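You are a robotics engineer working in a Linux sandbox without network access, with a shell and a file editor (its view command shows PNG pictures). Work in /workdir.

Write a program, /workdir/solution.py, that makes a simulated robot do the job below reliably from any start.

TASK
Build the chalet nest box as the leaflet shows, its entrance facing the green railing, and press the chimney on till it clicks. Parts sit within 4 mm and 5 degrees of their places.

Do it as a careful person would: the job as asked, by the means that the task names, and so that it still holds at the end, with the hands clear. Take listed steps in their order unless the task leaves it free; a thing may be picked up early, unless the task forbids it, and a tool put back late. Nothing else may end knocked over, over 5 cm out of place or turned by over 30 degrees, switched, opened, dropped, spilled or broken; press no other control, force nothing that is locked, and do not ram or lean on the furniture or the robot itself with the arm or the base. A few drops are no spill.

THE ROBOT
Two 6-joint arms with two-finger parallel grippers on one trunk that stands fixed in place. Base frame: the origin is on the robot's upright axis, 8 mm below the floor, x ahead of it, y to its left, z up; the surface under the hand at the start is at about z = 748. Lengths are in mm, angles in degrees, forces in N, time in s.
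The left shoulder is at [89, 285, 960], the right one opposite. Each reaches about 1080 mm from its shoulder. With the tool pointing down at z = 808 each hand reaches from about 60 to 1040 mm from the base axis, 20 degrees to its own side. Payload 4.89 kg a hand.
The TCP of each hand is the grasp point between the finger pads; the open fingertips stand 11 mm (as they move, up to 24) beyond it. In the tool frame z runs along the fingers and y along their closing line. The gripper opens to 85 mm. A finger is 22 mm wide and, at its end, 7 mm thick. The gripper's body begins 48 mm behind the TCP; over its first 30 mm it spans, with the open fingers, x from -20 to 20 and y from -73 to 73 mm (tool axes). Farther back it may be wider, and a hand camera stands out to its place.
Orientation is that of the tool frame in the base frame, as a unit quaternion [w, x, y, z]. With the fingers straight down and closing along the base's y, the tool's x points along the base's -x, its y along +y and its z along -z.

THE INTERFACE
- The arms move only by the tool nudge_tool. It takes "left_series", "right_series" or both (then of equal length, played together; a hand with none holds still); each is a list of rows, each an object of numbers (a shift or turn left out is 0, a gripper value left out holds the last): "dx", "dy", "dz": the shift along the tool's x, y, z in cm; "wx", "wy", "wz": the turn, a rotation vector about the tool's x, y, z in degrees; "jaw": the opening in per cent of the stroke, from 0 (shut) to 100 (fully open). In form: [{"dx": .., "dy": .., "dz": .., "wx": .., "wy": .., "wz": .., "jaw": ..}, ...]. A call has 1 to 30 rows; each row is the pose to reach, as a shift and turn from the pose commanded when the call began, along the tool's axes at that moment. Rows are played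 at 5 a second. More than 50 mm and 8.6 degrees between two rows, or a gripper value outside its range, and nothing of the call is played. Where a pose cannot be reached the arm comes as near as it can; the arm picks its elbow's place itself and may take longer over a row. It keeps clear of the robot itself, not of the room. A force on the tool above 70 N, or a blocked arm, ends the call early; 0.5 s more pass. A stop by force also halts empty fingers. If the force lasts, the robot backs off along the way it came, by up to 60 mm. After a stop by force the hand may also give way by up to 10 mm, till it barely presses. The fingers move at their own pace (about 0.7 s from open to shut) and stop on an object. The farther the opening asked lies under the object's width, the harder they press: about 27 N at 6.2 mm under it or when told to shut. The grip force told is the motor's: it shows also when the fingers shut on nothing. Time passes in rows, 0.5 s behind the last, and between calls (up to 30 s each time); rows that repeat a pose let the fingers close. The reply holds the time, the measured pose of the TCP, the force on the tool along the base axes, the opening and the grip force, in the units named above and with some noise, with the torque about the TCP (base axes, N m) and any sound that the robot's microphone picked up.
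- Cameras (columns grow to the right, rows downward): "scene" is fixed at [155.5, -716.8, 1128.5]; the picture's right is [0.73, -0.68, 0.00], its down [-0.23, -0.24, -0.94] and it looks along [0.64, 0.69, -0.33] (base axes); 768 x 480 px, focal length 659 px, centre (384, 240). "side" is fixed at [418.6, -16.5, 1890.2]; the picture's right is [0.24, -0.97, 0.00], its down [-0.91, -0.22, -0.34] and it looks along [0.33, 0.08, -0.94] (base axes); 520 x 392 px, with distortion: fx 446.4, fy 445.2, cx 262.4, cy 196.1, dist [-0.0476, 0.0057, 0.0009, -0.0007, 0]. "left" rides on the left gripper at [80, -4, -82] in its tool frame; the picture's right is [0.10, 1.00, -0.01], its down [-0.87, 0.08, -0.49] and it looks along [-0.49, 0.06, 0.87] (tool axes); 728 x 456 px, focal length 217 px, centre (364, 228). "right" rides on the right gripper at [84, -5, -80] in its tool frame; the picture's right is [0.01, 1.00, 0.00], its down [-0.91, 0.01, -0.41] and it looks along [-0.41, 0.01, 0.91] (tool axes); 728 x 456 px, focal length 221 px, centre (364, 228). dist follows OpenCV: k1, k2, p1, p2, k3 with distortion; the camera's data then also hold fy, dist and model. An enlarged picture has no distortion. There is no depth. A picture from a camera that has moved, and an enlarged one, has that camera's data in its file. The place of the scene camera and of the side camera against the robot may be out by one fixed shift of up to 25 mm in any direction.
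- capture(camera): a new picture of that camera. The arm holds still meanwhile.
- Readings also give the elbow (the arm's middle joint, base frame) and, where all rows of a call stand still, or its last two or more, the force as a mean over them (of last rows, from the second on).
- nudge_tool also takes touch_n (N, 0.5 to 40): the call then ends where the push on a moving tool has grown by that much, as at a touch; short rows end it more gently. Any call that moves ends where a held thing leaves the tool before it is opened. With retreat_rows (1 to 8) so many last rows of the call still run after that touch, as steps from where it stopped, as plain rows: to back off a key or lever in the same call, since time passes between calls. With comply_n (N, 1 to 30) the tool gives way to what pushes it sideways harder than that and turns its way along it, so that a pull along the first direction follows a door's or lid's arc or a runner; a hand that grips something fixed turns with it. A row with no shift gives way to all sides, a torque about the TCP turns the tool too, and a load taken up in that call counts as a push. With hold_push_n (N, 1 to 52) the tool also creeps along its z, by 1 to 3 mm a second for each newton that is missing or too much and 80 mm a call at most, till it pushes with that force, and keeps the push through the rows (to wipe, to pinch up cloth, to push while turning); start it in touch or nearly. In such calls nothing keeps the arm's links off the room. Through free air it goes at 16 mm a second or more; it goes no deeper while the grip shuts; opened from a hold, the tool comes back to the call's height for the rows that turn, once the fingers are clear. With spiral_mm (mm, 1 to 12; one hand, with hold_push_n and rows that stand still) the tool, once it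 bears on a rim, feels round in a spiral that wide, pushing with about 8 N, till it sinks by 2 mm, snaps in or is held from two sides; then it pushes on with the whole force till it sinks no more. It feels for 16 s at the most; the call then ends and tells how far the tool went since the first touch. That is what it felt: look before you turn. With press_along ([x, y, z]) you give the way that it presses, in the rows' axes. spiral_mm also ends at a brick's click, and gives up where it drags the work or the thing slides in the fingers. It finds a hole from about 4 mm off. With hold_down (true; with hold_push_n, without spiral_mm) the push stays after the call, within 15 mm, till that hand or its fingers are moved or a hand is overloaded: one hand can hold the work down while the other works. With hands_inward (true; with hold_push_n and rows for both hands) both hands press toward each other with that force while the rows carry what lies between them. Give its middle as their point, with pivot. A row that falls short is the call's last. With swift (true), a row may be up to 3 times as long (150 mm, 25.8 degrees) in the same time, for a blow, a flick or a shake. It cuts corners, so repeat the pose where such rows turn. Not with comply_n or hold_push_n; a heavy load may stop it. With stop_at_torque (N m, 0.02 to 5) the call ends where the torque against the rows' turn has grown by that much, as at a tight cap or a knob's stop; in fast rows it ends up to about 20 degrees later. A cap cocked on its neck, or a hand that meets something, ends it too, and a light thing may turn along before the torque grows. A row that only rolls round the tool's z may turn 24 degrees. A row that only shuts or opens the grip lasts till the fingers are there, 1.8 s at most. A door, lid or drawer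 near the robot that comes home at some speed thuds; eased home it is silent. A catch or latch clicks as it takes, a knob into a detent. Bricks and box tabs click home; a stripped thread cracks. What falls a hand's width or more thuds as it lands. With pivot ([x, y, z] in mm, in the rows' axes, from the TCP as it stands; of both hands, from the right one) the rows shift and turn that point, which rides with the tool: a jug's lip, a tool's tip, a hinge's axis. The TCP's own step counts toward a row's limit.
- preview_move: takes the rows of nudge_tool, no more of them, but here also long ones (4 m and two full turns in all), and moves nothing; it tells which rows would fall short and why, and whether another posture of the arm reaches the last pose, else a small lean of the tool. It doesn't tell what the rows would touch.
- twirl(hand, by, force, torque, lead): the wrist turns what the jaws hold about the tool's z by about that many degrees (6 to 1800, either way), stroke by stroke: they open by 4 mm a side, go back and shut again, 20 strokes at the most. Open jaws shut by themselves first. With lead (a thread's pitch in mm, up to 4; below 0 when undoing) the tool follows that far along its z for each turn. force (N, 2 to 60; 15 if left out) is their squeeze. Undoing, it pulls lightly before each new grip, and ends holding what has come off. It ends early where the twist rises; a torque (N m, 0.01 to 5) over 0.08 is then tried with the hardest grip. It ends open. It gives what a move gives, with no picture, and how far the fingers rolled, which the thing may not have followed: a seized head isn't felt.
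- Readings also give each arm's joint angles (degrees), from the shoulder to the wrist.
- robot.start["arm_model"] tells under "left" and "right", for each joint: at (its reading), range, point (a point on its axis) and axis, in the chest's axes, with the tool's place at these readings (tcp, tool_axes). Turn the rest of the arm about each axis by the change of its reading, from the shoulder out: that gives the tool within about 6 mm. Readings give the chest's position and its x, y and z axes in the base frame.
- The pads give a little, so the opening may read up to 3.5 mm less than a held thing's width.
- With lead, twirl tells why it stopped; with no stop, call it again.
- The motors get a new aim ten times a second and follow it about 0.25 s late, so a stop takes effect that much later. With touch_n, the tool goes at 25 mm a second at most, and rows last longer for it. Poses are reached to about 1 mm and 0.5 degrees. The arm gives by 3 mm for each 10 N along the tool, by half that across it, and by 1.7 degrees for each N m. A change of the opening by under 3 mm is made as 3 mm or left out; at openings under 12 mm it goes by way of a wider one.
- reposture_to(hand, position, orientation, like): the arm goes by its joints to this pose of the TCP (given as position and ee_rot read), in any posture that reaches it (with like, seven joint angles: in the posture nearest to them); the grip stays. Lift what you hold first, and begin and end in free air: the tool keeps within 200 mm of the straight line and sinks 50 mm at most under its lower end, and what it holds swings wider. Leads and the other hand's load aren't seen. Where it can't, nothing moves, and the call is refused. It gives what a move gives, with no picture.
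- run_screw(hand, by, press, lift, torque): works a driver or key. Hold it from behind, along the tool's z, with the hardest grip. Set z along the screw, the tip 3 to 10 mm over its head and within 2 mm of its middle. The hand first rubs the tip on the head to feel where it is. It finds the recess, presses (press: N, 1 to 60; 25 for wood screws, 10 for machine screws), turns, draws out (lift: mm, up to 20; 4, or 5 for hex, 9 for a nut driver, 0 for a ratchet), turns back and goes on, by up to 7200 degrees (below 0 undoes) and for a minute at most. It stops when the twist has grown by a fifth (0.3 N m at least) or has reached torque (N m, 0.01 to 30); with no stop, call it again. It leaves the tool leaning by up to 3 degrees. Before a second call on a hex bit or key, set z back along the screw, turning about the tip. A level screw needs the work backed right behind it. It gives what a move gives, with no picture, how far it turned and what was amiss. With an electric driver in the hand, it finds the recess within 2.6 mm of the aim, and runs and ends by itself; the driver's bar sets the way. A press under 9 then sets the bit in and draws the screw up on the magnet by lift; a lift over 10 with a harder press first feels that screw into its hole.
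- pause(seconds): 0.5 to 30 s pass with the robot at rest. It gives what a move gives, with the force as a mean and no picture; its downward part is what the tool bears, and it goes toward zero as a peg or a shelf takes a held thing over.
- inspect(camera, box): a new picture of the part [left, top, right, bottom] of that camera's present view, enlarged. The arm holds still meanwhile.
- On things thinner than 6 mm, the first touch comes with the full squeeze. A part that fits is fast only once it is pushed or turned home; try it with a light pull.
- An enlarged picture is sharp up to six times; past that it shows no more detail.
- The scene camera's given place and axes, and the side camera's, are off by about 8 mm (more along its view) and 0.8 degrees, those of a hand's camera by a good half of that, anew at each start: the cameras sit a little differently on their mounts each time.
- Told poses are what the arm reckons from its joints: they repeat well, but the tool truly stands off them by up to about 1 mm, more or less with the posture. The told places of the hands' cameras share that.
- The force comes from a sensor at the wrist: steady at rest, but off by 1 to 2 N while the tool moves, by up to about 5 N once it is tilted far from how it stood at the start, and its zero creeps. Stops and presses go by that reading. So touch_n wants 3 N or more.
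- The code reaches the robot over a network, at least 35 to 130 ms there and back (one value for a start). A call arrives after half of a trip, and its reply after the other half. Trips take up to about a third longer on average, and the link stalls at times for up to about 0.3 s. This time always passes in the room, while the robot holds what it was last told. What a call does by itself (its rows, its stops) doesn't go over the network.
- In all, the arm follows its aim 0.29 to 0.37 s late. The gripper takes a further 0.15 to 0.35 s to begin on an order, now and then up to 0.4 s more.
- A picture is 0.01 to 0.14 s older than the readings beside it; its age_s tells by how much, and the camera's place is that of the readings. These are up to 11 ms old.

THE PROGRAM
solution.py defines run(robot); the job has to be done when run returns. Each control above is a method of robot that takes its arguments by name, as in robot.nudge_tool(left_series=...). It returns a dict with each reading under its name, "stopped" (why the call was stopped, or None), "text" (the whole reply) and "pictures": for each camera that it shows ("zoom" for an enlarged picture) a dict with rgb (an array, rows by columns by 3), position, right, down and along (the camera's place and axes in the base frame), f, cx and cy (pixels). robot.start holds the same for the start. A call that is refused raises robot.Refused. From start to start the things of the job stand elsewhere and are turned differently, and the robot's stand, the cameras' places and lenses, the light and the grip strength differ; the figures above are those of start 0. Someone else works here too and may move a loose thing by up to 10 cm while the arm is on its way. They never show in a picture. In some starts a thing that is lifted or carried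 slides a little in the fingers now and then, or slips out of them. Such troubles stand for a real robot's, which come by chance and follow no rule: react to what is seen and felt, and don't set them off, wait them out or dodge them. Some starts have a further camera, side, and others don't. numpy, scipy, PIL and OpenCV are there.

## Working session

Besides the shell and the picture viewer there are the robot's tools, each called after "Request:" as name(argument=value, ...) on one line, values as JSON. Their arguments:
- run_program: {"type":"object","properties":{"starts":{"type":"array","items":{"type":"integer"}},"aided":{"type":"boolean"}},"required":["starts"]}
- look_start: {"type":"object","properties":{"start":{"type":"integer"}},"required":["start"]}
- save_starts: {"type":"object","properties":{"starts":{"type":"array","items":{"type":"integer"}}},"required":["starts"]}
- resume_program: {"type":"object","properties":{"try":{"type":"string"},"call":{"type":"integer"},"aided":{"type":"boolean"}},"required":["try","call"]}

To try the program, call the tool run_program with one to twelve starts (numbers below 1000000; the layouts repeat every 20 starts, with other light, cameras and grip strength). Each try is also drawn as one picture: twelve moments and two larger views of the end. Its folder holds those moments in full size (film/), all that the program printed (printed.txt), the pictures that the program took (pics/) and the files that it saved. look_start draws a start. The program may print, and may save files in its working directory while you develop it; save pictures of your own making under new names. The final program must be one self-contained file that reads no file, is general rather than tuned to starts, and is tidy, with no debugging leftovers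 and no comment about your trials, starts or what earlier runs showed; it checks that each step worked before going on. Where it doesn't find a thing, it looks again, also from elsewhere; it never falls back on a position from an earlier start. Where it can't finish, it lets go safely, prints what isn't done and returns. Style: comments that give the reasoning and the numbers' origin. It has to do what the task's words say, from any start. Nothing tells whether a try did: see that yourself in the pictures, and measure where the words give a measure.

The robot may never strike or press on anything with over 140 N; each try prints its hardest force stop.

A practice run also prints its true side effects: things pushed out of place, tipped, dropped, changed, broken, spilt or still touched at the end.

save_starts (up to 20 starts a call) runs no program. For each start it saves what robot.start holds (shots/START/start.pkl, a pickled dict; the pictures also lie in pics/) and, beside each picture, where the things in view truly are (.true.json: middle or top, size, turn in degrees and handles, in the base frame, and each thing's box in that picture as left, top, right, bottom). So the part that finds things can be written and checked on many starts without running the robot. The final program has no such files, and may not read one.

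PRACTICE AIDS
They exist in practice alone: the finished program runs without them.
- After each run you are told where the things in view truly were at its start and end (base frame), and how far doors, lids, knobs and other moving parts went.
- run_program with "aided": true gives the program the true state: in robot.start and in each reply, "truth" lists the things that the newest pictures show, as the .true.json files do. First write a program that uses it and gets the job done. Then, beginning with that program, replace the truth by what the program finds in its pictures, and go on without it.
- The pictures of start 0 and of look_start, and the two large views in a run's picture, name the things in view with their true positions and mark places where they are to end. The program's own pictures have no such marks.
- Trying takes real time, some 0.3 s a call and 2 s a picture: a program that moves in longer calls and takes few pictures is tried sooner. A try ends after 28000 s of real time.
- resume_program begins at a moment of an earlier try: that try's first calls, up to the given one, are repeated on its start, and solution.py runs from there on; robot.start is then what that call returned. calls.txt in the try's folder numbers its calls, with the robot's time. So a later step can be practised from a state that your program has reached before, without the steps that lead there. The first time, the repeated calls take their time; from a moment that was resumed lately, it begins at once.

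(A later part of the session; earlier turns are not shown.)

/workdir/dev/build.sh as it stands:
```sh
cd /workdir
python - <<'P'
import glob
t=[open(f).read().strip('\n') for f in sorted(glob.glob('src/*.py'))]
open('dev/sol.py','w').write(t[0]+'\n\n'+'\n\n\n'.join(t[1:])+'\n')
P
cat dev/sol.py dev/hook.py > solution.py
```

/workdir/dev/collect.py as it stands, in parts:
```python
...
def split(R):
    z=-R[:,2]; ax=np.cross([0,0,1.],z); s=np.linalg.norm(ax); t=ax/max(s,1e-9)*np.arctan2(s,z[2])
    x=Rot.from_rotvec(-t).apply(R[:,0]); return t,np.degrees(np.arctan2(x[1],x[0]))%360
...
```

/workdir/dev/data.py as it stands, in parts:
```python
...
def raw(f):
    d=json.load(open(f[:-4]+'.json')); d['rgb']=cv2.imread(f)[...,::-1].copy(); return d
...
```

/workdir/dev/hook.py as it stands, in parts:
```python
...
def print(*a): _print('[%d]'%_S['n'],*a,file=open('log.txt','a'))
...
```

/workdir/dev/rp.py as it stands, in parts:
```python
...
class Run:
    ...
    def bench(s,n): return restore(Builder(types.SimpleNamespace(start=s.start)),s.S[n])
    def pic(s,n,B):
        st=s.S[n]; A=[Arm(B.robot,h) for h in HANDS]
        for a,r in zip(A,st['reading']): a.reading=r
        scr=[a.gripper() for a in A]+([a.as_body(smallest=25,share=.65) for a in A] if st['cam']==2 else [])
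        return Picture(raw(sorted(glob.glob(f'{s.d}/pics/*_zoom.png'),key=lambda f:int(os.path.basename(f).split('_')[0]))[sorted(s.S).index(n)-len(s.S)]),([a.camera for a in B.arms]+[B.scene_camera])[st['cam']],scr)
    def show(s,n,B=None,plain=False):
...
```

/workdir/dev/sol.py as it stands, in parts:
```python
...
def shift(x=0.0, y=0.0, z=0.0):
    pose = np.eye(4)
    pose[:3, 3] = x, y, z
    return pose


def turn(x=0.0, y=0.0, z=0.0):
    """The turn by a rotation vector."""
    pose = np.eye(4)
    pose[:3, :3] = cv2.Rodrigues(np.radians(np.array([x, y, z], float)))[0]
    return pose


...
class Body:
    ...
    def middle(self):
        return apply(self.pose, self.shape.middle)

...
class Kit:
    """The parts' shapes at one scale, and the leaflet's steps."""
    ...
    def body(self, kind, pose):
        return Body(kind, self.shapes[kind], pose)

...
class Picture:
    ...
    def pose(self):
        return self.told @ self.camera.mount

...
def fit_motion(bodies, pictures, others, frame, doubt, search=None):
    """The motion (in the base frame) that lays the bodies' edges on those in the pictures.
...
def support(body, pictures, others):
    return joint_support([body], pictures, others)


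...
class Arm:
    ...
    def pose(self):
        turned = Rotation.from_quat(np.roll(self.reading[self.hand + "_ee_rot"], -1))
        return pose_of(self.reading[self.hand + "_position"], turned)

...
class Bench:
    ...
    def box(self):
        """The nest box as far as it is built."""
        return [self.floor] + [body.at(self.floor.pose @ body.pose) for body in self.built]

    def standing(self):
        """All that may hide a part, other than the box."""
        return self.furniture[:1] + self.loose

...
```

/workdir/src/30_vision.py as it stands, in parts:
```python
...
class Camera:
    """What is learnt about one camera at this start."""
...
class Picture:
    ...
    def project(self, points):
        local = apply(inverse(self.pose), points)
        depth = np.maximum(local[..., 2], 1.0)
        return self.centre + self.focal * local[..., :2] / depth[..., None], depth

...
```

Request:
run_program(starts=[1000,1001,1002,1003,1004,1005,1006,1007,1008,1009])

```text
start 1000: the program ran to its end; ended at 630 s after 445 calls; force stops 0; side effects: none; picture: runs/050_start1000/film.png
truly, at the start (base frame, mm): nest box floor middle [713.0, 55.0, 773.0], turned -113.0 degrees; long log middle [769.0, 200.0, 767.0], turned -10.0 degrees; long log middle [898.0, 6.0, 767.0], turned -108.0 degrees; short log middle [749.0, -88.0, 767.0], turned -21.0 degrees; short log middle [600.0, -129.0, 767.0], turned -115.0 degrees; long log middle [958.0, 197.0, 767.0], turned -91.0 degrees; long log middle [815.0, 452.0, 767.0], turned 162.0 degrees; short log middle [730.0, -174.0, 767.0], turned -39.0 degrees; short log middle [877.0, -219.0, 767.0], turned -99.0 degrees; long log middle [866.0, 347.0, 767.0], turned -5.0 degrees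; long log middle [1037.0, 402.0, 767.0], turned 165.0 degrees; entrance gable middle [826.0, -201.0, 777.0], turned -111.0 degrees; plain gable middle [852.0, 299.0, 777.0], turned -8.0 degrees; ridge beam middle [849.0, -332.0, 770.0], turned 0.0 degrees; roof board middle [768.0, 576.0, 759.0], turned 78.0 degrees; roof board middle [609.0, -357.0, 759.0], turned -121.0 degrees
truly, at the end (base frame, mm): nest box floor middle [713.0, 55.0, 773.0], turned -113.0 degrees; long log middle [748.0, 99.0, 793.0], turned -23.0 degrees; long log middle [705.0, -1.0, 871.0], turned 156.0 degrees; short log middle [788.0, 23.0, 852.0], turned -113.0 degrees; short log middle [788.0, 23.0, 812.0], turned -113.0 degrees; long log middle [748.0, 99.0, 832.0], turned -23.0 degrees; long log middle [705.0, 0.0, 793.0], turned 157.0 degrees; short log middle [666.0, 76.0, 812.0], turned 67.0 degrees; short log middle [665.0, 75.0, 852.0], turned -113.0 degrees; long log middle [748.0, 99.0, 871.0], turned -23.0 degrees; long log middle [706.0, 0.0, 832.0], turned 157.0 degrees; entrance gable middle [666.0, 76.0, 901.0], turned -113.0 degrees; plain gable middle [788.0, 22.0, 901.0], turned 67.0 degrees; ridge beam middle [727.0, 49.0, 938.0], turned -24.0 degrees; roof board middle [753.0, 108.0, 904.0], turned 66.0 degrees; roof board middle [701.0, -10.0, 904.0], turned -114.0 degrees
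the long log slipped out of the fingers; going on from there
The nest box is built, and its chimney has clicked.

start 1001: the program ran to its end; ended at 566 s after 413 calls; force stops 0; side effects: none; picture: runs/050_start1001/film.png
truly, at the start (base frame, mm): nest box floor middle [614.0, 29.0, 759.0], turned -87.0 degrees; long log middle [513.0, -148.0, 753.0], turned 175.0 degrees; long log middle [537.0, 208.0, 753.0], turned 165.0 degrees; short log middle [606.0, -110.0, 753.0], turned -8.0 degrees; short log middle [760.0, 79.0, 753.0], turned -85.0 degrees; long log middle [777.0, -168.0, 753.0], turned 90.0 degrees; long log middle [567.0, -262.0, 753.0], turned 0.0 degrees; short log middle [563.0, -206.0, 753.0], turned 1.0 degrees; short log middle [563.0, 274.0, 753.0], turned -2.0 degrees; long log middle [765.0, 378.0, 753.0], turned 24.0 degrees; long log middle [516.0, 402.0, 753.0], turned -3.0 degrees; entrance gable middle [705.0, -157.0, 763.0], turned -99.0 degrees; plain gable middle [501.0, 340.0, 763.0], turned -176.0 degrees; ridge beam middle [803.0, 320.0, 756.0], turned 6.0 degrees; roof board middle [611.0, 550.0, 744.0], turned 122.0 degrees; roof board middle [486.0, -413.0, 744.0], turned 10.0 degrees
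truly, at the end (base frame, mm): nest box floor middle [614.0, 29.0, 759.0], turned -87.0 degrees; long log middle [631.0, -25.0, 819.0], turned -177.0 degrees; long log middle [631.0, -26.0, 858.0], turned -178.0 degrees; short log middle [561.0, 26.0, 799.0], turned 92.0 degrees; short log middle [696.0, 32.0, 799.0], turned 92.0 degrees; long log middle [626.0, 83.0, 858.0], turned 2.0 degrees; long log middle [631.0, -25.0, 779.0], turned 3.0 degrees; short log middle [696.0, 32.0, 838.0], turned 93.0 degrees; short log middle [561.0, 26.0, 838.0], turned -88.0 degrees; long log middle [627.0, 84.0, 779.0], turned 2.0 degrees; long log middle [626.0, 84.0, 819.0], turned 2.0 degrees; entrance gable middle [562.0, 27.0, 888.0], turned -88.0 degrees; plain gable middle [696.0, 31.0, 888.0], turned 92.0 degrees; ridge beam middle [629.0, 29.0, 926.0], turned 2.0 degrees; roof board middle [626.0, 93.0, 891.0], turned 92.0 degrees; roof board middle [631.0, -36.0, 891.0], turned -88.0 degrees
The nest box is built, and its chimney has clicked.

start 1002: the program ran to its end; ended at 749 s after 525 calls; force stops 0; side effects: none; picture: runs/050_start1002/film.png
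truly, at the start (base frame, mm): nest box floor middle [735.0, 60.0, 766.0], turned -94.0 degrees; long log middle [601.0, 86.0, 759.0], turned -100.0 degrees; long log middle [942.0, 237.0, 759.0], turned 81.0 degrees; short log middle [678.0, 265.0, 759.0], turned -25.0 degrees; short log middle [689.0, -134.0, 759.0], turned -23.0 degrees; long log middle [821.0, 300.0, 759.0], turned -28.0 degrees; long log middle [656.0, -260.0, 759.0], turned 167.0 degrees; short log middle [799.0, -185.0, 759.0], turned -106.0 degrees; short log middle [1069.0, 270.0, 759.0], turned -157.0 degrees; long log middle [790.0, 381.0, 759.0], turned 167.0 degrees; long log middle [831.0, -247.0, 759.0], turned 81.0 degrees; entrance gable middle [680.0, -175.0, 770.0], turned -23.0 degrees; plain gable middle [653.0, -68.0, 770.0], turned 4.0 degrees; ridge beam middle [817.0, 467.0, 762.0], turned -27.0 degrees; roof board middle [1016.0, 502.0, 750.0], turned -128.0 degrees; roof board middle [620.0, -380.0, 750.0], turned 93.0 degrees
truly, at the end (base frame, mm): nest box floor middle [735.0, 60.0, 766.0], turned -94.0 degrees; long log middle [755.0, 118.0, 828.0], turned -4.0 degrees; long log middle [755.0, 118.0, 870.0], turned -4.0 degrees; short log middle [680.0, 65.0, 807.0], turned -94.0 degrees; short log middle [680.0, 66.0, 849.0], turned 86.0 degrees; long log middle [755.0, 117.0, 786.0], turned -4.0 degrees; long log middle [747.0, 4.0, 828.0], turned 176.0 degrees; short log middle [821.0, 55.0, 807.0], turned -94.0 degrees; short log middle [821.0, 56.0, 849.0], turned 86.0 degrees; long log middle [746.0, 3.0, 786.0], turned 176.0 degrees; long log middle [747.0, 4.0, 870.0], turned -4.0 degrees; entrance gable middle [681.0, 67.0, 901.0], turned 86.0 degrees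; plain gable middle [822.0, 56.0, 901.0], turned -94.0 degrees; ridge beam middle [751.0, 61.0, 940.0], turned -4.0 degrees; roof board middle [757.0, 129.0, 904.0], turned 86.0 degrees; roof board middle [745.0, -6.0, 904.0], turned -94.0 degrees
The nest box is built, and its chimney has clicked.

start 1003: the program ran to its end; ended at 659 s after 443 calls; force stops 0; side effects: none; picture: runs/050_start1003/film.png
truly, at the start (base frame, mm): nest box floor middle [745.0, 118.0, 772.0], turned -74.0 degrees; long log middle [849.0, -56.0, 766.0], turned -75.0 degrees; long log middle [900.0, -43.0, 766.0], turned -63.0 degrees; short log middle [590.0, 479.0, 766.0], turned -163.0 degrees; short log middle [562.0, 239.0, 766.0], turned -166.0 degrees; long log middle [683.0, 362.0, 766.0], turned 23.0 degrees; long log middle [695.0, -162.0, 766.0], turned 35.0 degrees; short log middle [799.0, 590.0, 766.0], turned -97.0 degrees; short log middle [929.0, -255.0, 766.0], turned 129.0 degrees; long log middle [714.0, -83.0, 766.0], turned 28.0 degrees; long log middle [627.0, 303.0, 766.0], turned 15.0 degrees; entrance gable middle [697.0, -28.0, 776.0], turned -174.0 degrees; plain gable middle [597.0, 434.0, 776.0], turned 25.0 degrees; ridge beam middle [800.0, 349.0, 768.0], turned -101.0 degrees; roof board middle [507.0, 596.0, 758.0], turned 122.0 degrees; roof board middle [684.0, -278.0, 758.0], turned -57.0 degrees
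truly, at the end (base frame, mm): nest box floor middle [745.0, 118.0, 772.0], turned -74.0 degrees; long log middle [773.0, 72.0, 866.0], turned -164.0 degrees; long log middle [743.0, 172.0, 866.0], turned -164.0 degrees; short log middle [819.0, 140.0, 847.0], turned -74.0 degrees; short log middle [696.0, 104.0, 809.0], turned 106.0 degrees; long log middle [773.0, 72.0, 791.0], turned 16.0 degrees; long log middle [772.0, 73.0, 828.0], turned 16.0 degrees; short log middle [819.0, 140.0, 809.0], turned 106.0 degrees; short log middle [696.0, 104.0, 847.0], turned -74.0 degrees; long log middle [743.0, 172.0, 828.0], turned 16.0 degrees; long log middle [744.0, 172.0, 791.0], turned 16.0 degrees; entrance gable middle [696.0, 105.0, 894.0], turned 106.0 degrees; plain gable middle [820.0, 140.0, 894.0], turned -74.0 degrees; ridge beam middle [759.0, 123.0, 930.0], turned -164.0 degrees; roof board middle [741.0, 182.0, 897.0], turned 106.0 degrees; roof board middle [775.0, 63.0, 897.0], turned -74.0 degrees
the long log slipped out of the fingers; going on from there
The nest box is built, and its chimney has clicked.

start 1004: the program ran to its end; ended at 562 s after 429 calls; force stops 0; side effects: none; picture: runs/050_start1004/film.png
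truly, at the start (base frame, mm): nest box floor middle [594.0, 20.0, 763.0], turned 170.0 degrees; long log middle [721.0, -211.0, 756.0], turned -83.0 degrees; long log middle [845.0, 201.0, 756.0], turned 85.0 degrees; short log middle [768.0, -84.0, 756.0], turned -25.0 degrees; short log middle [623.0, 177.0, 756.0], turned -16.0 degrees; long log middle [637.0, 251.0, 756.0], turned -13.0 degrees; long log middle [697.0, 291.0, 756.0], turned -16.0 degrees; short log middle [596.0, -159.0, 756.0], turned -2.0 degrees; short log middle [800.0, -436.0, 756.0], turned -27.0 degrees; long log middle [663.0, 374.0, 756.0], turned -18.0 degrees; long log middle [809.0, 431.0, 756.0], turned -1.0 degrees; entrance gable middle [773.0, -194.0, 767.0], turned -94.0 degrees; plain gable middle [479.0, -268.0, 767.0], turned -27.0 degrees; ridge beam middle [809.0, 261.0, 759.0], turned -101.0 degrees; roof board middle [558.0, 488.0, 747.0], turned -83.0 degrees; roof board middle [582.0, -430.0, 747.0], turned -54.0 degrees
truly, at the end (base frame, mm): nest box floor middle [594.0, 20.0, 763.0], turned 170.0 degrees; long log middle [647.0, -5.0, 865.0], turned -100.0 degrees; long log middle [535.0, 15.0, 865.0], turned 80.0 degrees; short log middle [603.0, 73.0, 845.0], turned -10.0 degrees; short log middle [578.0, -64.0, 845.0], turned -10.0 degrees; long log middle [647.0, -5.0, 824.0], turned -100.0 degrees; long log middle [535.0, 15.0, 824.0], turned -100.0 degrees; short log middle [578.0, -64.0, 804.0], turned -10.0 degrees; short log middle [604.0, 74.0, 804.0], turned -10.0 degrees; long log middle [647.0, -5.0, 783.0], turned -100.0 degrees; long log middle [536.0, 15.0, 783.0], turned -100.0 degrees; entrance gable middle [603.0, 74.0, 896.0], turned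 170.0 degrees; plain gable middle [579.0, -64.0, 896.0], turned -10.0 degrees; ridge beam middle [592.0, 5.0, 936.0], turned 80.0 degrees; roof board middle [525.0, 17.0, 899.0], turned 170.0 degrees; roof board middle [657.0, -7.0, 899.0], turned -10.0 degrees
The nest box is built, and its chimney has clicked.

start 1005: the program ran to its end; ended at 659 s after 450 calls; force stops 0; side effects: none; picture: runs/050_start1005/film.png
truly, at the start (base frame, mm): nest box floor middle [768.0, 69.0, 764.0], turned -103.0 degrees; long log middle [630.0, -62.0, 758.0], turned -1.0 degrees; long log middle [751.0, 258.0, 758.0], turned 168.0 degrees; short log middle [665.0, 235.0, 758.0], turned -16.0 degrees; short log middle [819.0, 452.0, 758.0], turned -21.0 degrees; long log middle [933.0, 282.0, 758.0], turned -104.0 degrees; long log middle [616.0, -155.0, 758.0], turned 155.0 degrees; short log middle [709.0, 372.0, 758.0], turned 166.0 degrees; short log middle [987.0, 305.0, 758.0], turned -108.0 degrees; long log middle [723.0, 421.0, 758.0], turned -15.0 degrees; long log middle [669.0, -107.0, 758.0], turned -8.0 degrees; entrance gable middle [837.0, -204.0, 768.0], turned 68.0 degrees; plain gable middle [786.0, -144.0, 768.0], turned 62.0 degrees; ridge beam middle [526.0, -203.0, 760.0], turned -39.0 degrees; roof board middle [800.0, 574.0, 748.0], turned 93.0 degrees; roof board middle [671.0, -409.0, 748.0], turned -12.0 degrees
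truly, at the end (base frame, mm): nest box floor middle [768.0, 69.0, 764.0], turned -103.0 degrees; long log middle [798.0, 123.0, 872.0], turned -13.0 degrees; long log middle [797.0, 124.0, 786.0], turned 167.0 degrees; short log middle [713.0, 82.0, 851.0], turned -103.0 degrees; short log middle [713.0, 83.0, 807.0], turned -103.0 degrees; long log middle [798.0, 124.0, 829.0], turned 167.0 degrees; long log middle [771.0, 8.0, 829.0], turned 167.0 degrees; short log middle [856.0, 49.0, 807.0], turned -103.0 degrees; short log middle [856.0, 49.0, 851.0], turned -103.0 degrees; long log middle [770.0, 8.0, 786.0], turned -13.0 degrees; long log middle [771.0, 7.0, 872.0], turned -13.0 degrees; entrance gable middle [713.0, 82.0, 905.0], turned 77.0 degrees; plain gable middle [857.0, 49.0, 905.0], turned 77.0 degrees; ridge beam middle [785.0, 65.0, 946.0], turned -13.0 degrees; roof board middle [801.0, 134.0, 908.0], turned 77.0 degrees; roof board middle [769.0, -4.0, 908.0], turned -103.0 degrees
the ridge beam slipped out of the fingers; going on from there
the chimney was not to be had where it had been; going on from there
The nest box is built, and its chimney has clicked.

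start 1006: the program ran to its end; ended at 591 s after 421 calls; force stops 0; side effects: none; picture: runs/050_start1006/film.png
truly, at the start (base frame, mm): nest box floor middle [502.0, -48.0, 775.0], turned -89.0 degrees; long log middle [769.0, 11.0, 768.0], turned 179.0 degrees; long log middle [747.0, 113.0, 768.0], turned -4.0 degrees; short log middle [592.0, 266.0, 768.0], turned -16.0 degrees; short log middle [614.0, 208.0, 768.0], turned -8.0 degrees; long log middle [842.0, -544.0, 768.0], turned 157.0 degrees; long log middle [729.0, -331.0, 768.0], turned -103.0 degrees; short log middle [482.0, -194.0, 768.0], turned -9.0 degrees; short log middle [666.0, 154.0, 768.0], turned 4.0 degrees; long log middle [587.0, -309.0, 768.0], turned 177.0 degrees; long log middle [684.0, 277.0, 768.0], turned -13.0 degrees; entrance gable middle [744.0, -111.0, 779.0], turned -116.0 degrees; plain gable middle [786.0, -325.0, 779.0], turned -95.0 degrees; ridge beam middle [901.0, 239.0, 771.0], turned 101.0 degrees; roof board middle [646.0, 437.0, 759.0], turned -44.0 degrees; roof board middle [572.0, -500.0, 759.0], turned 1.0 degrees
truly, at the end (base frame, mm): nest box floor middle [502.0, -48.0, 775.0], turned -89.0 degrees; long log middle [519.0, -107.0, 840.0], turned -179.0 degrees; long log middle [517.0, 12.0, 840.0], turned 1.0 degrees; short log middle [592.0, -47.0, 861.0], turned -89.0 degrees; short log middle [591.0, -47.0, 818.0], turned -89.0 degrees; long log middle [518.0, 11.0, 796.0], turned -179.0 degrees; long log middle [518.0, 12.0, 883.0], turned -179.0 degrees; short log middle [445.0, -49.0, 818.0], turned 91.0 degrees; short log middle [445.0, -49.0, 861.0], turned -89.0 degrees; long log middle [519.0, -107.0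, 796.0], turned -179.0 degrees; long log middle [519.0, -107.0, 883.0], turned 1.0 degrees; entrance gable middle [445.0, -48.0, 915.0], turned -89.0 degrees; plain gable middle [592.0, -46.0, 915.0], turned -89.0 degrees; ridge beam middle [519.0, -46.0, 957.0], turned -179.0 degrees; roof board middle [519.0, -117.0, 918.0], turned -89.0 degrees; roof board middle [518.0, 24.0, 918.0], turned 91.0 degrees
the roof board was not to be had where it had been; going on from there
The nest box is built, and its chimney has clicked.

start 1007: the program ran to its end; ended at 637 s after 457 calls; force stops 0; side effects: none; picture: runs/050_start1007/film.png
truly, at the start (base frame, mm): nest box floor middle [674.0, 128.0, 765.0], turned -98.0 degrees; long log middle [556.0, 464.0, 759.0], turned -4.0 degrees; long log middle [626.0, 309.0, 759.0], turned 175.0 degrees; short log middle [657.0, 373.0, 759.0], turned 0.0 degrees; short log middle [659.0, 259.0, 759.0], turned -9.0 degrees; long log middle [886.0, 488.0, 759.0], turned -99.0 degrees; long log middle [743.0, 507.0, 759.0], turned 23.0 degrees; short log middle [816.0, -155.0, 759.0], turned 87.0 degrees; short log middle [732.0, -147.0, 759.0], turned -84.0 degrees; long log middle [816.0, 156.0, 759.0], turned -99.0 degrees; long log middle [574.0, -119.0, 759.0], turned 153.0 degrees; entrance gable middle [767.0, -124.0, 769.0], turned 96.0 degrees; plain gable middle [535.0, -41.0, 769.0], turned 158.0 degrees; ridge beam middle [817.0, 367.0, 761.0], turned -80.0 degrees; roof board middle [607.0, 627.0, 750.0], turned 97.0 degrees; roof board middle [673.0, -383.0, 750.0], turned 23.0 degrees
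truly, at the end (base frame, mm): nest box floor middle [674.0, 128.0, 765.0], turned -98.0 degrees; long log middle [681.0, 74.0, 784.0], turned -8.0 degrees; long log middle [696.0, 179.0, 823.0], turned 172.0 degrees; short log middle [754.0, 117.0, 803.0], turned -98.0 degrees; short log middle [623.0, 135.0, 803.0], turned -98.0 degrees; long log middle [681.0, 74.0, 823.0], turned 172.0 degrees; long log middle [696.0, 179.0, 784.0], turned -8.0 degrees; short log middle [623.0, 135.0, 842.0], turned 82.0 degrees; short log middle [753.0, 117.0, 842.0], turned -98.0 degrees; long log middle [695.0, 179.0, 861.0], turned -8.0 degrees; long log middle [681.0, 74.0, 861.0], turned 172.0 degrees; entrance gable middle [623.0, 136.0, 890.0], turned 82.0 degrees; plain gable middle [753.0, 118.0, 890.0], turned 82.0 degrees; ridge beam middle [688.0, 126.0, 927.0], turned -8.0 degrees; roof board middle [697.0, 189.0, 893.0], turned 82.0 degrees; roof board middle [679.0, 64.0, 893.0], turned -98.0 degrees
the long log slipped out of the fingers; going on from there
The nest box is built, and its chimney has clicked.

start 1008: the program ran to its end; ended at 587 s after 420 calls; force stops 0; side effects: none; picture: runs/050_start1008/film.png
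truly, at the start (base frame, mm): nest box floor middle [817.0, 159.0, 774.0], turned -156.0 degrees; long log middle [556.0, 339.0, 768.0], turned 9.0 degrees; long log middle [678.0, 248.0, 768.0], turned 21.0 degrees; short log middle [773.0, -29.0, 768.0], turned 1.0 degrees; short log middle [903.0, -61.0, 768.0], turned 101.0 degrees; long log middle [749.0, -71.0, 768.0], turned 9.0 degrees; long log middle [721.0, 345.0, 768.0], turned -146.0 degrees; short log middle [956.0, -98.0, 768.0], turned 99.0 degrees; short log middle [863.0, 549.0, 768.0], turned -163.0 degrees; long log middle [610.0, 65.0, 768.0], turned 120.0 degrees; long log middle [1065.0, -266.0, 768.0], turned 70.0 degrees; entrance gable middle [818.0, 410.0, 777.0], turned -67.0 degrees; plain gable middle [575.0, 437.0, 777.0], turned -152.0 degrees; ridge beam middle [732.0, -141.0, 770.0], turned -165.0 degrees; roof board middle [585.0, 605.0, 759.0], turned 102.0 degrees; roof board middle [842.0, -222.0, 759.0], turned 95.0 degrees
truly, at the end (base frame, mm): nest box floor middle [817.0, 159.0, 774.0], turned -156.0 degrees; long log middle [773.0, 124.0, 793.0], turned -66.0 degrees; long log middle [871.0, 167.0, 871.0], turned -66.0 degrees; short log middle [849.0, 85.0, 812.0], turned 24.0 degrees; short log middle [796.0, 206.0, 851.0], turned 23.0 degrees; long log middle [871.0, 166.0, 832.0], turned -66.0 degrees; long log middle [871.0, 167.0, 793.0], turned 114.0 degrees; short log middle [848.0, 84.0, 851.0], turned 24.0 degrees; short log middle [796.0, 206.0, 812.0], turned -156.0 degrees; long log middle [773.0, 124.0, 832.0], turned 114.0 degrees; long log middle [773.0, 124.0, 871.0], turned 114.0 degrees; entrance gable middle [796.0, 206.0, 900.0], turned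 24.0 degrees; plain gable middle [849.0, 85.0, 900.0], turned -156.0 degrees; ridge beam middle [822.0, 145.0, 937.0], turned 114.0 degrees; roof board middle [765.0, 120.0, 903.0], turned -156.0 degrees; roof board middle [881.0, 170.0, 903.0], turned 24.0 degrees
The nest box is built, and its chimney has clicked.

start 1009: the program ran to its end; ended at 648 s after 441 calls; force stops 0; side effects: none; picture: runs/050_start1009/film.png
truly, at the start (base frame, mm): nest box floor middle [804.0, 100.0, 769.0], turned -65.0 degrees; long log middle [621.0, 205.0, 763.0], turned -131.0 degrees; long log middle [784.0, 347.0, 763.0], turned 89.0 degrees; short log middle [605.0, -3.0, 763.0], turned -10.0 degrees; short log middle [552.0, 288.0, 763.0], turned 26.0 degrees; long log middle [666.0, -80.0, 763.0], turned 2.0 degrees; long log middle [729.0, 405.0, 763.0], turned 95.0 degrees; short log middle [687.0, -161.0, 763.0], turned 5.0 degrees; short log middle [583.0, 454.0, 763.0], turned -172.0 degrees; long log middle [593.0, 356.0, 763.0], turned 19.0 degrees; long log middle [978.0, -127.0, 763.0], turned -61.0 degrees; entrance gable middle [806.0, -151.0, 773.0], turned -61.0 degrees; plain gable middle [678.0, -218.0, 773.0], turned -162.0 degrees; ridge beam middle [846.0, 354.0, 766.0], turned 87.0 degrees; roof board middle [759.0, 615.0, 755.0], turned -125.0 degrees; roof board middle [710.0, -376.0, 755.0], turned -45.0 degrees
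truly, at the end (base frame, mm): nest box floor middle [804.0, 100.0, 769.0], turned -65.0 degrees; long log middle [796.0, 153.0, 825.0], turned -155.0 degrees; long log middle [839.0, 59.0, 825.0], turned 25.0 degrees; short log middle [759.0, 79.0, 844.0], turned -65.0 degrees; short log middle [875.0, 133.0, 806.0], turned -65.0 degrees; long log middle [839.0, 59.0, 863.0], turned 25.0 degrees; long log middle [796.0, 153.0, 788.0], turned 25.0 degrees; short log middle [875.0, 132.0, 844.0], turned 115.0 degrees; short log middle [759.0, 79.0, 806.0], turned 115.0 degrees; long log middle [839.0, 59.0, 788.0], turned 25.0 degrees; long log middle [796.0, 153.0, 863.0], turned 25.0 degrees; entrance gable middle [760.0, 79.0, 891.0], turned -65.0 degrees; plain gable middle [875.0, 133.0, 891.0], turned 115.0 degrees; ridge beam middle [818.0, 106.0, 927.0], turned 25.0 degrees; roof board middle [792.0, 161.0, 894.0], turned 115.0 degrees; roof board middle [843.0, 50.0, 894.0], turned -65.0 degrees
The nest box is built, and its chimney has clicked.
```

```bash
cd /workdir && cat > dev/chk.py <<'E'
from rp import *
K=['long log']*2+['short log']*2+['long log']*2+['short log']*2+['long log']*2+['entrance gable','plain gable','ridge beam','roof board','roof board']
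for l in open(sys.argv[1]):
    v=np.array(l.split(),float); n,sc=v[:2]; T=v[2:].reshape(-1,4); kit=Kit(sc)
    F=min((shift(*T[0,:3])@turn(z=T[0,3]+a)@shift(*-kit.shapes['floor'].middle) for a in (90,-90)),key=lambda F:np.linalg.norm(F[:2,3]-T[13,:2]))
    used=set(); worst=(0,''); wa=0
    for k,t in zip(K,T[1:]):
        d,i=min((np.linalg.norm(kit.body(kk,F@p).middle-t[:3]),i) for i,(kk,p) in enumerate(kit.steps) if kk==k); used.add(i)
        worst=max(worst,(round(d,1),k)); wa=max(wa,abs((t[3]-T[0,3]+45)%90-45))
    print(int(n),'places',len(used),'worst mm',*worst,'worst deg',wa)
E
cat > exp/t50.txt <<'E'
1000 .981 713 55 773 -113 748 99 793 -23 705 -1 871 156 788 23 852 -113 788 23 812 -113 748 99 832 -23 705 0 793 157 666 76 812 67 665 75 852 -113 748 99 871 -23 706 0 832 157 666 76 901 -113 788 22 901 67 727 49 938 -24 753 108 904 66 701 -10 904 -114
1001 .99 614 29 759 -87 631 -25 819 -177 631 -26 858 -178 561 26 799 92 696 32 799 92 626 83 858 2 631 -25 779 3 696 32 838 93 561 26 838 -88 627 84 779 2 626 84 819 2 562 27 888 -88 696 31 888 92 629 29 926 2 626 93 891 92 631 -36 891 -88
1002 1.039 735 60 766 -94 755 118 828 -4 755 118 870 -4 680 65 807 -94 680 66 849 86 755 117 786 -4 747 4 828 176 821 55 807 -94 821 56 849 86 746 3 786 176 747 4 870 -4 681 67 901 86 822 56 901 -94 751 61 940 -4 757 129 904 86 745 -6 904 -94
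1003 .944 745 118 772 -74 773 72 866 -164 743 172 866 -164 819 140 847 -74 696 104 809 106 773 72 791 16 772 73 828 16 819 140 809 106 696 104 847 -74 743 172 828 16 744 172 791 16 696 105 894 106 820 140 894 -74 759 123 930 -164 741 182 897 106 775 63 897 -74
1004 1.028 594 20 763 170 647 -5 865 -100 535 15 865 80 603 73 845 -10 578 -64 845 -10 647 -5 824 -100 535 15 824 -100 578 -64 804 -10 604 74 804 -10 647 -5 783 -100 536 15 783 -100 603 74 896 170 579 -64 896 -10 592 5 936 80 525 17 899 170 657 -7 899 -10
1005 1.081 768 69 764 -103 798 123 872 -13 797 124 786 167 713 82 851 -103 713 83 807 -103 798 124 829 167 771 8 829 167 856 49 807 -103 856 49 851 -103 770 8 786 -13 771 7 872 -13 713 82 905 77 857 49 905 77 785 65 946 -13 801 134 908 77 769 -4 908 -103
1006 1.077 502 -48 775 -89 519 -107 840 -179 517 12 840 1 592 -47 861 -89 591 -47 818 -89 518 11 796 -179 518 12 883 -179 445 -49 818 91 445 -49 861 -89 519 -107 796 -179 519 -107 883 1 445 -48 915 -89 592 -46 915 -89 519 -46 957 -179 519 -117 918 -89 518 24 918 91
1007 .968 674 128 765 -98 681 74 784 -8 696 179 823 172 754 117 803 -98 623 135 803 -98 681 74 823 172 696 179 784 -8 623 135 842 82 753 117 842 -98 695 179 861 -8 681 74 861 172 623 136 890 82 753 118 890 82 688 126 927 -8 697 189 893 82 679 64 893 -98
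1008 .97 817 159 774 -156 773 124 793 -66 871 167 871 -66 849 85 812 24 796 206 851 23 871 166 832 -66 871 167 793 114 848 84 851 24 796 206 812 -156 773 124 832 114 773 124 871 114 796 206 900 24 849 85 900 -156 822 145 937 114 765 120 903 -156 881 170 903 24
1009 .938 804 100 769 -65 796 153 825 -155 839 59 825 25 759 79 844 -65 875 133 806 -65 839 59 863 25 796 153 788 25 875 132 844 115 759 79 806 115 839 59 788 25 796 153 863 25 760 79 891 -65 875 133 891 115 818 106 927 25 792 161 894 115 843 50 894 -65
E
python dev/chk.py exp/t50.txt
cat > dev/ends.py <<'E'
from rp import *
ims=[]
for l in open(sys.argv[2]):
    v=np.array(l.split(),float); n=int(v[0]); d=f'runs/{sys.argv[1]}_start{n}'
    f=sorted(glob.glob(d+'/pics/*_zoom.png'),key=lambda f:int(os.path.basename(f).split('_')[0]))[-1]
    p=Picture(raw(f),Camera()); c,dep=p.project(v[2:].reshape(-1,4)[13,:3]-[0,0,60]); h=150*p.focal/dep
    im=cv2.warpAffine(cv2.imread(f),np.array([[150/h,0,150-c[0]*150/h],[0,150/h,150-c[1]*150/h]]),(300,300)); cv2.putText(im,str(n),(3,16),0,.6,(0,255,255)); ims.append(im)
cv2.imwrite('v/a.jpg',np.vstack([np.hstack(ims[i:i+5]) for i in (0,5)]),[1,92])
E
python dev/ends.py 050 exp/t50.txt
```

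```text
1000 places 15 worst mm 2.1 roof board worst deg 1.0
1001 places 15 worst mm 2.7 plain gable worst deg 1.0
1002 places 15 worst mm 3.7 roof board worst deg 0
1003 places 15 worst mm 1.8 roof board worst deg 0
1004 places 15 worst mm 1.5 short log worst deg 0
1005 places 15 worst mm 2.3 plain gable worst deg 0
1006 places 15 worst mm 2.7 ridge beam worst deg 0
1007 places 15 worst mm 1.4 plain gable worst deg 0
1008 places 15 worst mm 2.3 short log worst deg 1.0
1009 places 15 worst mm 1.7 ridge beam worst deg 0
```

View /workdir/v/a.jpg

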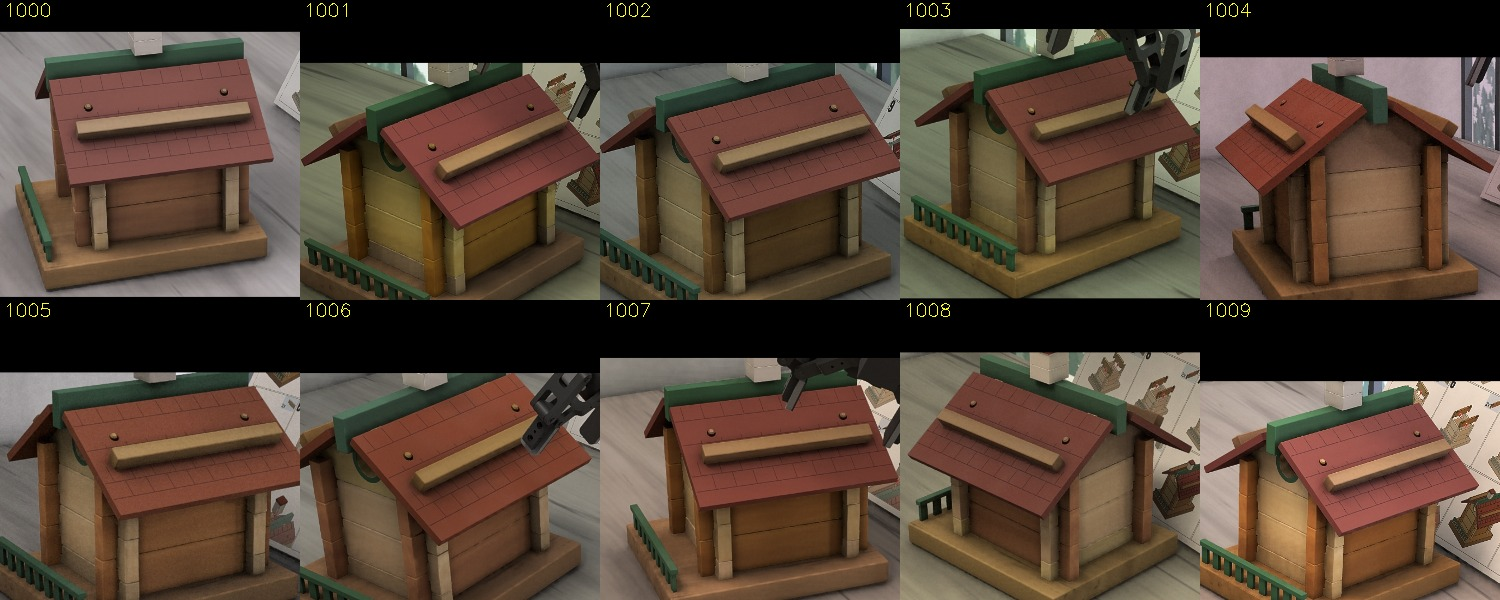

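```bash
cd /workdir
cp dev/sol.py dev/sol_050.py; grep -n "NOTCH_HALF =\|^PEG\|^TENON" src/20_kit.py; cat > exp/top.txt <<'E'
046_171 734 41 7 741 -14 723 127 732 57 799 65 664 48
046_240 713 55 -113 665 76 788 24 726 50 751 109 701 -9
046_241 614 29 -87 562 26 697 32 630 29 627 93 632 -36
046_242 735 60 -94 679 65 819 54 749 59 753 127 744 -8
046_243 744 118 -74 696 103 819 138 758 121 742 180 774 61
046_244 594 20 170 603 74 578 -64 590 5 524 17 657 -7
046_245 768 70 -103 712 83 855 50 783 66 800 136 767 -2
046_246 502 -48 -89 444 -50 591 -48 518 -50 517 -120 516 21
046_247 674 128 -98 623 135 753 117 688 127 697 189 679 64
046_248 817 159 -156 796 206 849 85 823 145 764 120 881 171
046_249 805 100 -65 760 78 876 132 817 105 791 161 843 49
046_250 747 70 -1 747 19 749 149 748 84 685 85 810 84
049_252 617 7 -59 573 -21 688 49 631 14 597 69 665 -41
049_253 615 64 -88 562 63 698 66 630 65 629 129 633 -1
049_254 765 0 -172 757 52 777 -80 767 -14 704 -23 830 -5
049_255 750 88 -101 698 98 832 72 765 85 777 149 751 21
049_256 695 -21 -103 645 -9 773 -40 710 -24 725 37 695 -86
049_257 762 1 -85 711 -3 841 7 776 2 781 -60 772 64
049_258 566 119 -167 553 172 585 39 569 106 632 121 506 90
049_259 620 -85 -179 619 -29 622 -172 621 -100 552 -103 689 -99
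049_263 745 118 -74 696 104 820 140 758 122 741 181 775 63
049_264 594 20 170 605 73 580 -64 593 5 527 17 659 -7
049_269 804 100 -65 760 79 876 133 818 106 791 161 843 50
049_271 734 41 7 741 -13 724 128 733 57 800 65 664 50
E
cat > exp/d1.py <<'E'
import sys; sys.path.insert(0,'dev')
from rp import *
out=[]
for l in open('exp/top.txt'):
    d,*v=l.split(); v=np.array(v,float); R=Run(d)
    ks=[k for k in sorted(R.S) if R.S[k]['by']=='glance'][-4:]; B=R.bench(max(R.S)); B.built=[B.kit.body(*s) for s in B.kit.steps]; P=[R.pic(k,B) for k in ks]
    A=B.floor.pose[:2,:2]; c=v[:2]+B.floor.pose[:2,3]-B.floor.middle[:2]; T=v[3:].reshape(-1,2)
    tr=(T.mean(0)-c)@A; box=B.box()
    def sh(part): return (inverse(B.floor.pose)@fit_motion(part,P,B.standing()+[b for b in box if b not in part],[3,3,1,.01,.01,1],(3,3,0,0,0,0))@B.floor.pose)[:2,3]
    f,t=sh(box[:1]),sh(box[-6:]); out.append(np.r_[tr,t-f])
    print(d,'true',tr,'seen',t-f,'sup %.2f'%support(box[0],P,box[1:]+B.standing()))
o=np.array(out); print('true rms',np.sqrt((o[:,:2]**2).mean(0)).round(2).tolist(),'err mean',(o[:,2:]-o[:,:2]).mean(0).round(2).tolist(),'sd',(o[:,2:]-o[:,:2]).std(0).round(2).tolist())
E
python exp/d1.py
```

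```text
20:PEG_DOWN, PEG_LENGTH = 49.0, 9.5       # a peg stands square to the slope, so far down from the apexTraceback (most recent call last):
  File "/workdir/exp/d1.py", line 10, in <module>
    f,t=sh(box[:1]),sh(box[-6:]); out.append(np.r_[tr,t-f])
        ~~^^^^^^^^^
  File "/workdir/exp/d1.py", line 9, in sh
    def sh(part): return (inverse(B.floor.pose)@fit_motion(part,P,B.standing()+[b for b in box if b not in part],[3,3,1,.01,.01,1],(3,3,0,0,0,0))@B.floor.pose)[:2,3]
                                                ~~~~~~~~~~^^^^^^^^^^^^^^^^^^^^^^^^^^^^^^^^^^^^^^^^^^^^^^^^^^^^^^^^^^^^^^^^^^^^^^^^^^^^^^^^^^^^^^^
  File "/workdir/dev/sol.py", line 605, in fit_motion
    rates, start = [found.rates(moved @ frame) for found in edges], np.zeros(6)
                                ~~~~~~^~~~~~~
ValueError: matmul: Input operand 1 has a mismatch in its core dimension 0, with gufunc signature (n?,k),(k,m?)->(n?,m?) (size 6 is different from 4)
```

```bash
cd /workdir && sed -i 's/if b not in part\],\[3,3,1/if b not in part],B.floor.pose,[3,3,1/' exp/d1.py && python exp/d1.py; sed -n 14,26p src/20_kit.py
```

```text
046_171 true [-0.  -0.2] seen [ 0.1 -0.2] sup 0.51
046_240 true [ 0.6 -0.5] seen [-0.7 -0.2] sup 0.74
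046_241 true [-0.7  1. ] seen [-1.2 -0. ] sup 0.54
046_242 true [ 1.9 -0.4] seen [0.1 0. ] sup 0.67
046_243 true [0.2 1.3] seen [-2.2  1.5] sup 0.45
046_244 true [0.1 0.9] seen [0.4 0.1] sup 0.76
046_245 true [ 0.5 -0.2] seen [ 0.2 -0.9] sup 0.55
046_246 true [1.  1.7] seen [0.4 1. ] sup 0.65
046_247 true [ 0.5 -0.3] seen [-0.9  0. ] sup 0.48
046_248 true [-0.1  0.4] seen [-1.9 -0.4] sup 0.39
046_249 true [0.8 0.8] seen [-0.1  1. ] sup 0.66
046_250 true [0.3 0.6] seen [0.1 1.2] sup 0.74
049_252 true [-0.5  1.3] seen [-0.8  0.9] sup 0.39
049_253 true [-0.4 -0. ] seen [-1.1  0.4] sup 0.41
049_254 true [0.6 0.1] seen [ 0.7 -0.1] sup 0.52
049_255 true [0.1 0.1] seen [-0.1  0.3] sup 0.63
049_256 true [-0.5 -0.1] seen [-0.7 -0. ] sup 0.60
049_257 true [0.1 0.1] seen [-0.9  0.3] sup 0.57
049_258 true [1.3 0.2] seen [ 0.1 -0.7] sup 0.64
049_259 true [ 0.1 -0.2] seen [-0.6 -0.8] sup 0.65
049_263 true [ 0.6 -0.2] seen [-0.2  0.8] sup 0.68
049_264 true [ 0.3 -1.5] seen [ 0.3 -1.4] sup 0.60
049_269 true [-0.7  0.6] seen [-1.2  0.3] sup 0.43
049_271 true [-0.8  0.3] seen [-1.1  0.8] sup 0.37
true rms [0.67, 0.72] err mean [-0.69, -0.08] sd [0.66, 0.54]
THICK = (-7.0, 7.0)                    # logs, gables and ridge beam alike
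NOTCH_HALF, NOTCH_DEPTH = 7.8, 10.2    # so a joint has 0.8 mm of play to either side
LOG_HEIGHT = 40.0
CORNER_X, CORNER_Y = 68.0, 55.0        # the walls' crossings, from the middle of the box
DECK = 26.0                            # the floor's top; its railing stands at +x
PITCH, APEX = 35.0, 65.1               # a gable's slopes, and the height at which they would meet
PEG_DOWN, PEG_LENGTH = 49.0, 9.5       # a peg stands square to the slope, so far down from the apex
RING_HEIGHT, RING_RADIUS = 27.3, 16.5  # the green ring round the entrance, on both faces
RIDGE_SEAT, RIDGE_NOTCH, RIDGE_HEIGHT, TENON = 51.6, 6.0, 32.0, 13.0
HOLE_Y, BATTEN_Y = 22.0, -6.0          # from a roof board's middle toward the ridge


class Kit:
```

```bash
cd /workdir && sh dev/build.sh
```

```text
(no output)
```

Request:
run_program(starts=[1002], aided=true)

```text
start 1002: the program ran to its end; ended at 692 s after 435 calls; force stops 0; side effects: none; picture: runs/051_start1002/film.png
truly, at the start (base frame, mm): nest box floor middle [735.0, 60.0, 766.0], turned -94.0 degrees; long log middle [601.0, 86.0, 759.0], turned -100.0 degrees; long log middle [942.0, 237.0, 759.0], turned 81.0 degrees; short log middle [678.0, 265.0, 759.0], turned -25.0 degrees; short log middle [689.0, -134.0, 759.0], turned -23.0 degrees; long log middle [821.0, 300.0, 759.0], turned -28.0 degrees; long log middle [656.0, -260.0, 759.0], turned 167.0 degrees; short log middle [799.0, -185.0, 759.0], turned -106.0 degrees; short log middle [1069.0, 270.0, 759.0], turned -157.0 degrees; long log middle [790.0, 381.0, 759.0], turned 167.0 degrees; long log middle [831.0, -247.0, 759.0], turned 81.0 degrees; entrance gable middle [680.0, -175.0, 770.0], turned -23.0 degrees; plain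 gable middle [653.0, -68.0, 770.0], turned 4.0 degrees; ridge beam middle [817.0, 467.0, 762.0], turned -27.0 degrees; roof board middle [1016.0, 502.0, 750.0], turned -128.0 degrees; roof board middle [620.0, -380.0, 750.0], turned 93.0 degrees
truly, at the end (base frame, mm): nest box floor middle [735.0, 60.0, 766.0], turned -94.0 degrees; long log middle [756.0, 116.0, 869.0], turned -4.0 degrees; long log middle [756.0, 115.0, 828.0], turned -4.0 degrees; short log middle [681.0, 63.0, 807.0], turned -94.0 degrees; short log middle [822.0, 54.0, 849.0], turned -94.0 degrees; long log middle [755.0, 116.0, 786.0], turned -4.0 degrees; long log middle [747.0, 2.0, 828.0], turned 176.0 degrees; short log middle [822.0, 53.0, 807.0], turned -94.0 degrees; short log middle [681.0, 64.0, 849.0], turned 86.0 degrees; long log middle [747.0, 2.0, 786.0], turned 176.0 degrees; long log middle [748.0, 2.0, 869.0], turned -4.0 degrees; entrance gable middle [681.0, 65.0, 901.0], turned 86.0 degrees; plain gable middle [823.0, 55.0, 901.0], turned -94.0 degrees; ridge beam middle [752.0, 60.0, 940.0], turned -4.0 degrees; roof board middle [758.0, 127.0, 904.0], turned 86.0 degrees; roof board middle [746.0, -8.0, 904.0], turned -94.0 degrees
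```

```bash
cd /workdir && cp dev/sol.py solution.py; head -1 runs/051_start1002/log.txt | sed 's/array//g; s/  */ /g' | cut -c1-300; grep -E "PICK|down" runs/051_start1002/log.txt | sed 's/array//g; s/  */ /g; s/cost.*//; s/F \[[^]]*\]//' | cut -c1-110
```

```text
[37] survey scale 1.039 table [766. 48. 737.1 -14.3] leaflet [196.6 -13. -2.5] missing [] [([-2.6, -1.5, 1.1, 0.4, -0.1, 0. ]), ([ 3.1, 4.7, 8.6, -0. , 0.5, -0.1]), ([-3.4, 2. , 9.3, -0.2, 0.2, 0.1])] cpu 26
[37] PICK long log [790.2 379.6 758.2] left 
[55] down [-0.4 -0.3 -0.7 0.1 0. 0. ] aim [0. 0. 0.]  (([ True, True]), ([ 2. , -1.4]))
[60] PICK long log [821.3 298.6 758.3] left 
[76] down [-0.4 0.2 0.4 -0.1 0.2 -0.1] aim [0. 0. 0.]  (([ True, False]), ([ 2.1, -1.1]))
[83] PICK short log [678.5 263.4 758.4] left 
[99] down [-0.1 0.3 0.5 -0.2 -0.1 -0. ] aim [0. 0. 0.]  (([ True, True]), ([-0.7, -1.2]))
[104] PICK short log [ 798.7 -186.1 758.6] right 
[121] down [ 0.1 0.9 -0. 0.2 0.2 -0. ] aim [0. 0. 0.]  (([ True, False]), ([-0.3, -0.1]))
[128] PICK long log [ 654.3 -260.3 758.4] right 
[144] down [-0.3 0.2 -0.5 -0.1 -0.2 0.1] aim [0. 0. 0.]  (([ True, True]), ([-1. , -0.5]))
[149] PICK long log [941.8 235. 758.6] left 
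[166] down [ 0.6 -0.6 -0.1 0. -0.2 0. ] aim [0. 0. 0.]  (([ True, True]), ([ 0.5, -0.5]))
[171] PICK short log [1068.9 267.2 758.4] left 
[188] down [ 0. -0.2 1.3 0.1 0. -0.2] aim [0. 0. 0.]  (([ True, True]), ([-0.3, 0.8]))
[193] PICK short log [ 687.7 -134.7 758.5] left 
[213] down [-0.1 0.4 0.6 0.1 -0. -0.1] aim [0. 0. 0.]  (([ True, True]), ([-0.5, -1.7]))
[218] PICK long log [ 830.2 -247.6 758.6] right 
[235] down [-0.4 0.7 -0.9 -0.1 -0.3 -0.2] aim [0. 0. 0.]  (([ True, True]), ([-0.5, -0.2]))
[240] PICK long log [600.7 84.9 758.5] left 
[257] down [-0.2 0. -0.3 -0.1 0.2 -0. ] aim [0. 0. 0.]  (([ True, True]), ([ 0.9, -0.2]))
[262] PICK entrance gable [ 679.7 -176. 768.8] right 
[279] down [-0. 1. -0.3 0.4 -0.1 0.2] aim [0. 0. 0.]  (([ True, True]), ([-0.2, -0.4]))
[284] PICK plain gable [652.3 -69.1 768.8] left 
[303] down [-0.5 -0.7 0.9 -0. 0.1 -0.1] aim [0. 0. 0.]  (([ True, True]), ([-0.5, -0.1]))
[308] PICK ridge beam [817.7 465.2 760.9] left 
[324] down [ 0.9 -0.4 0.7 -0.2 -0.1 -0. ] aim [0. 0. 0.]  (([ True, True]), ([-0.2, 0.5]))
[329] PICK roof board [1016.9 499.9 748.7] left 
[347] down [-0.5 0.5 -2.2 0.1 0.1 -0. ] aim [0. 0. 0.]  (([ True, True]), ([ 0. , -0.1]))
[352] PICK roof board [ 618.6 -381.1 748.9] right 
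[370] down [-0.8 0.8 6.7 0.2 -0.2 0. ] aim [ 0. 0. -0.]  (([ True, True]), ([-0.6, -0.2]))
[377] down [ 0.5 0.2 6. 0.2 0.1 -0. ] aim [ 0.4 -0.4 -0. ]  (([ True, True]), ([-0.1, 0.8]))
[384] down [ 0.5 0.1 6.2 0.5 -0. 0. ] aim [-0.8 -0.8 -0. ]  (([ True, True]), ([-0.7, 1. ]))
[391] down [ 0.2 0.2 -2.5 0. 0.2 0.2] aim [ 0.8 1.6 -0. ]  (([ True, True]), ([-0.7, 2.6]))
[396] PICK chimney [ 963.8 -307.4 757. ] right 
[412] down [ 0. -0.3 1.9 -0.1 0.1 -0.2] aim [0. 0. 0.]  (([ True, True]), ([0.1, 0.5]))
```

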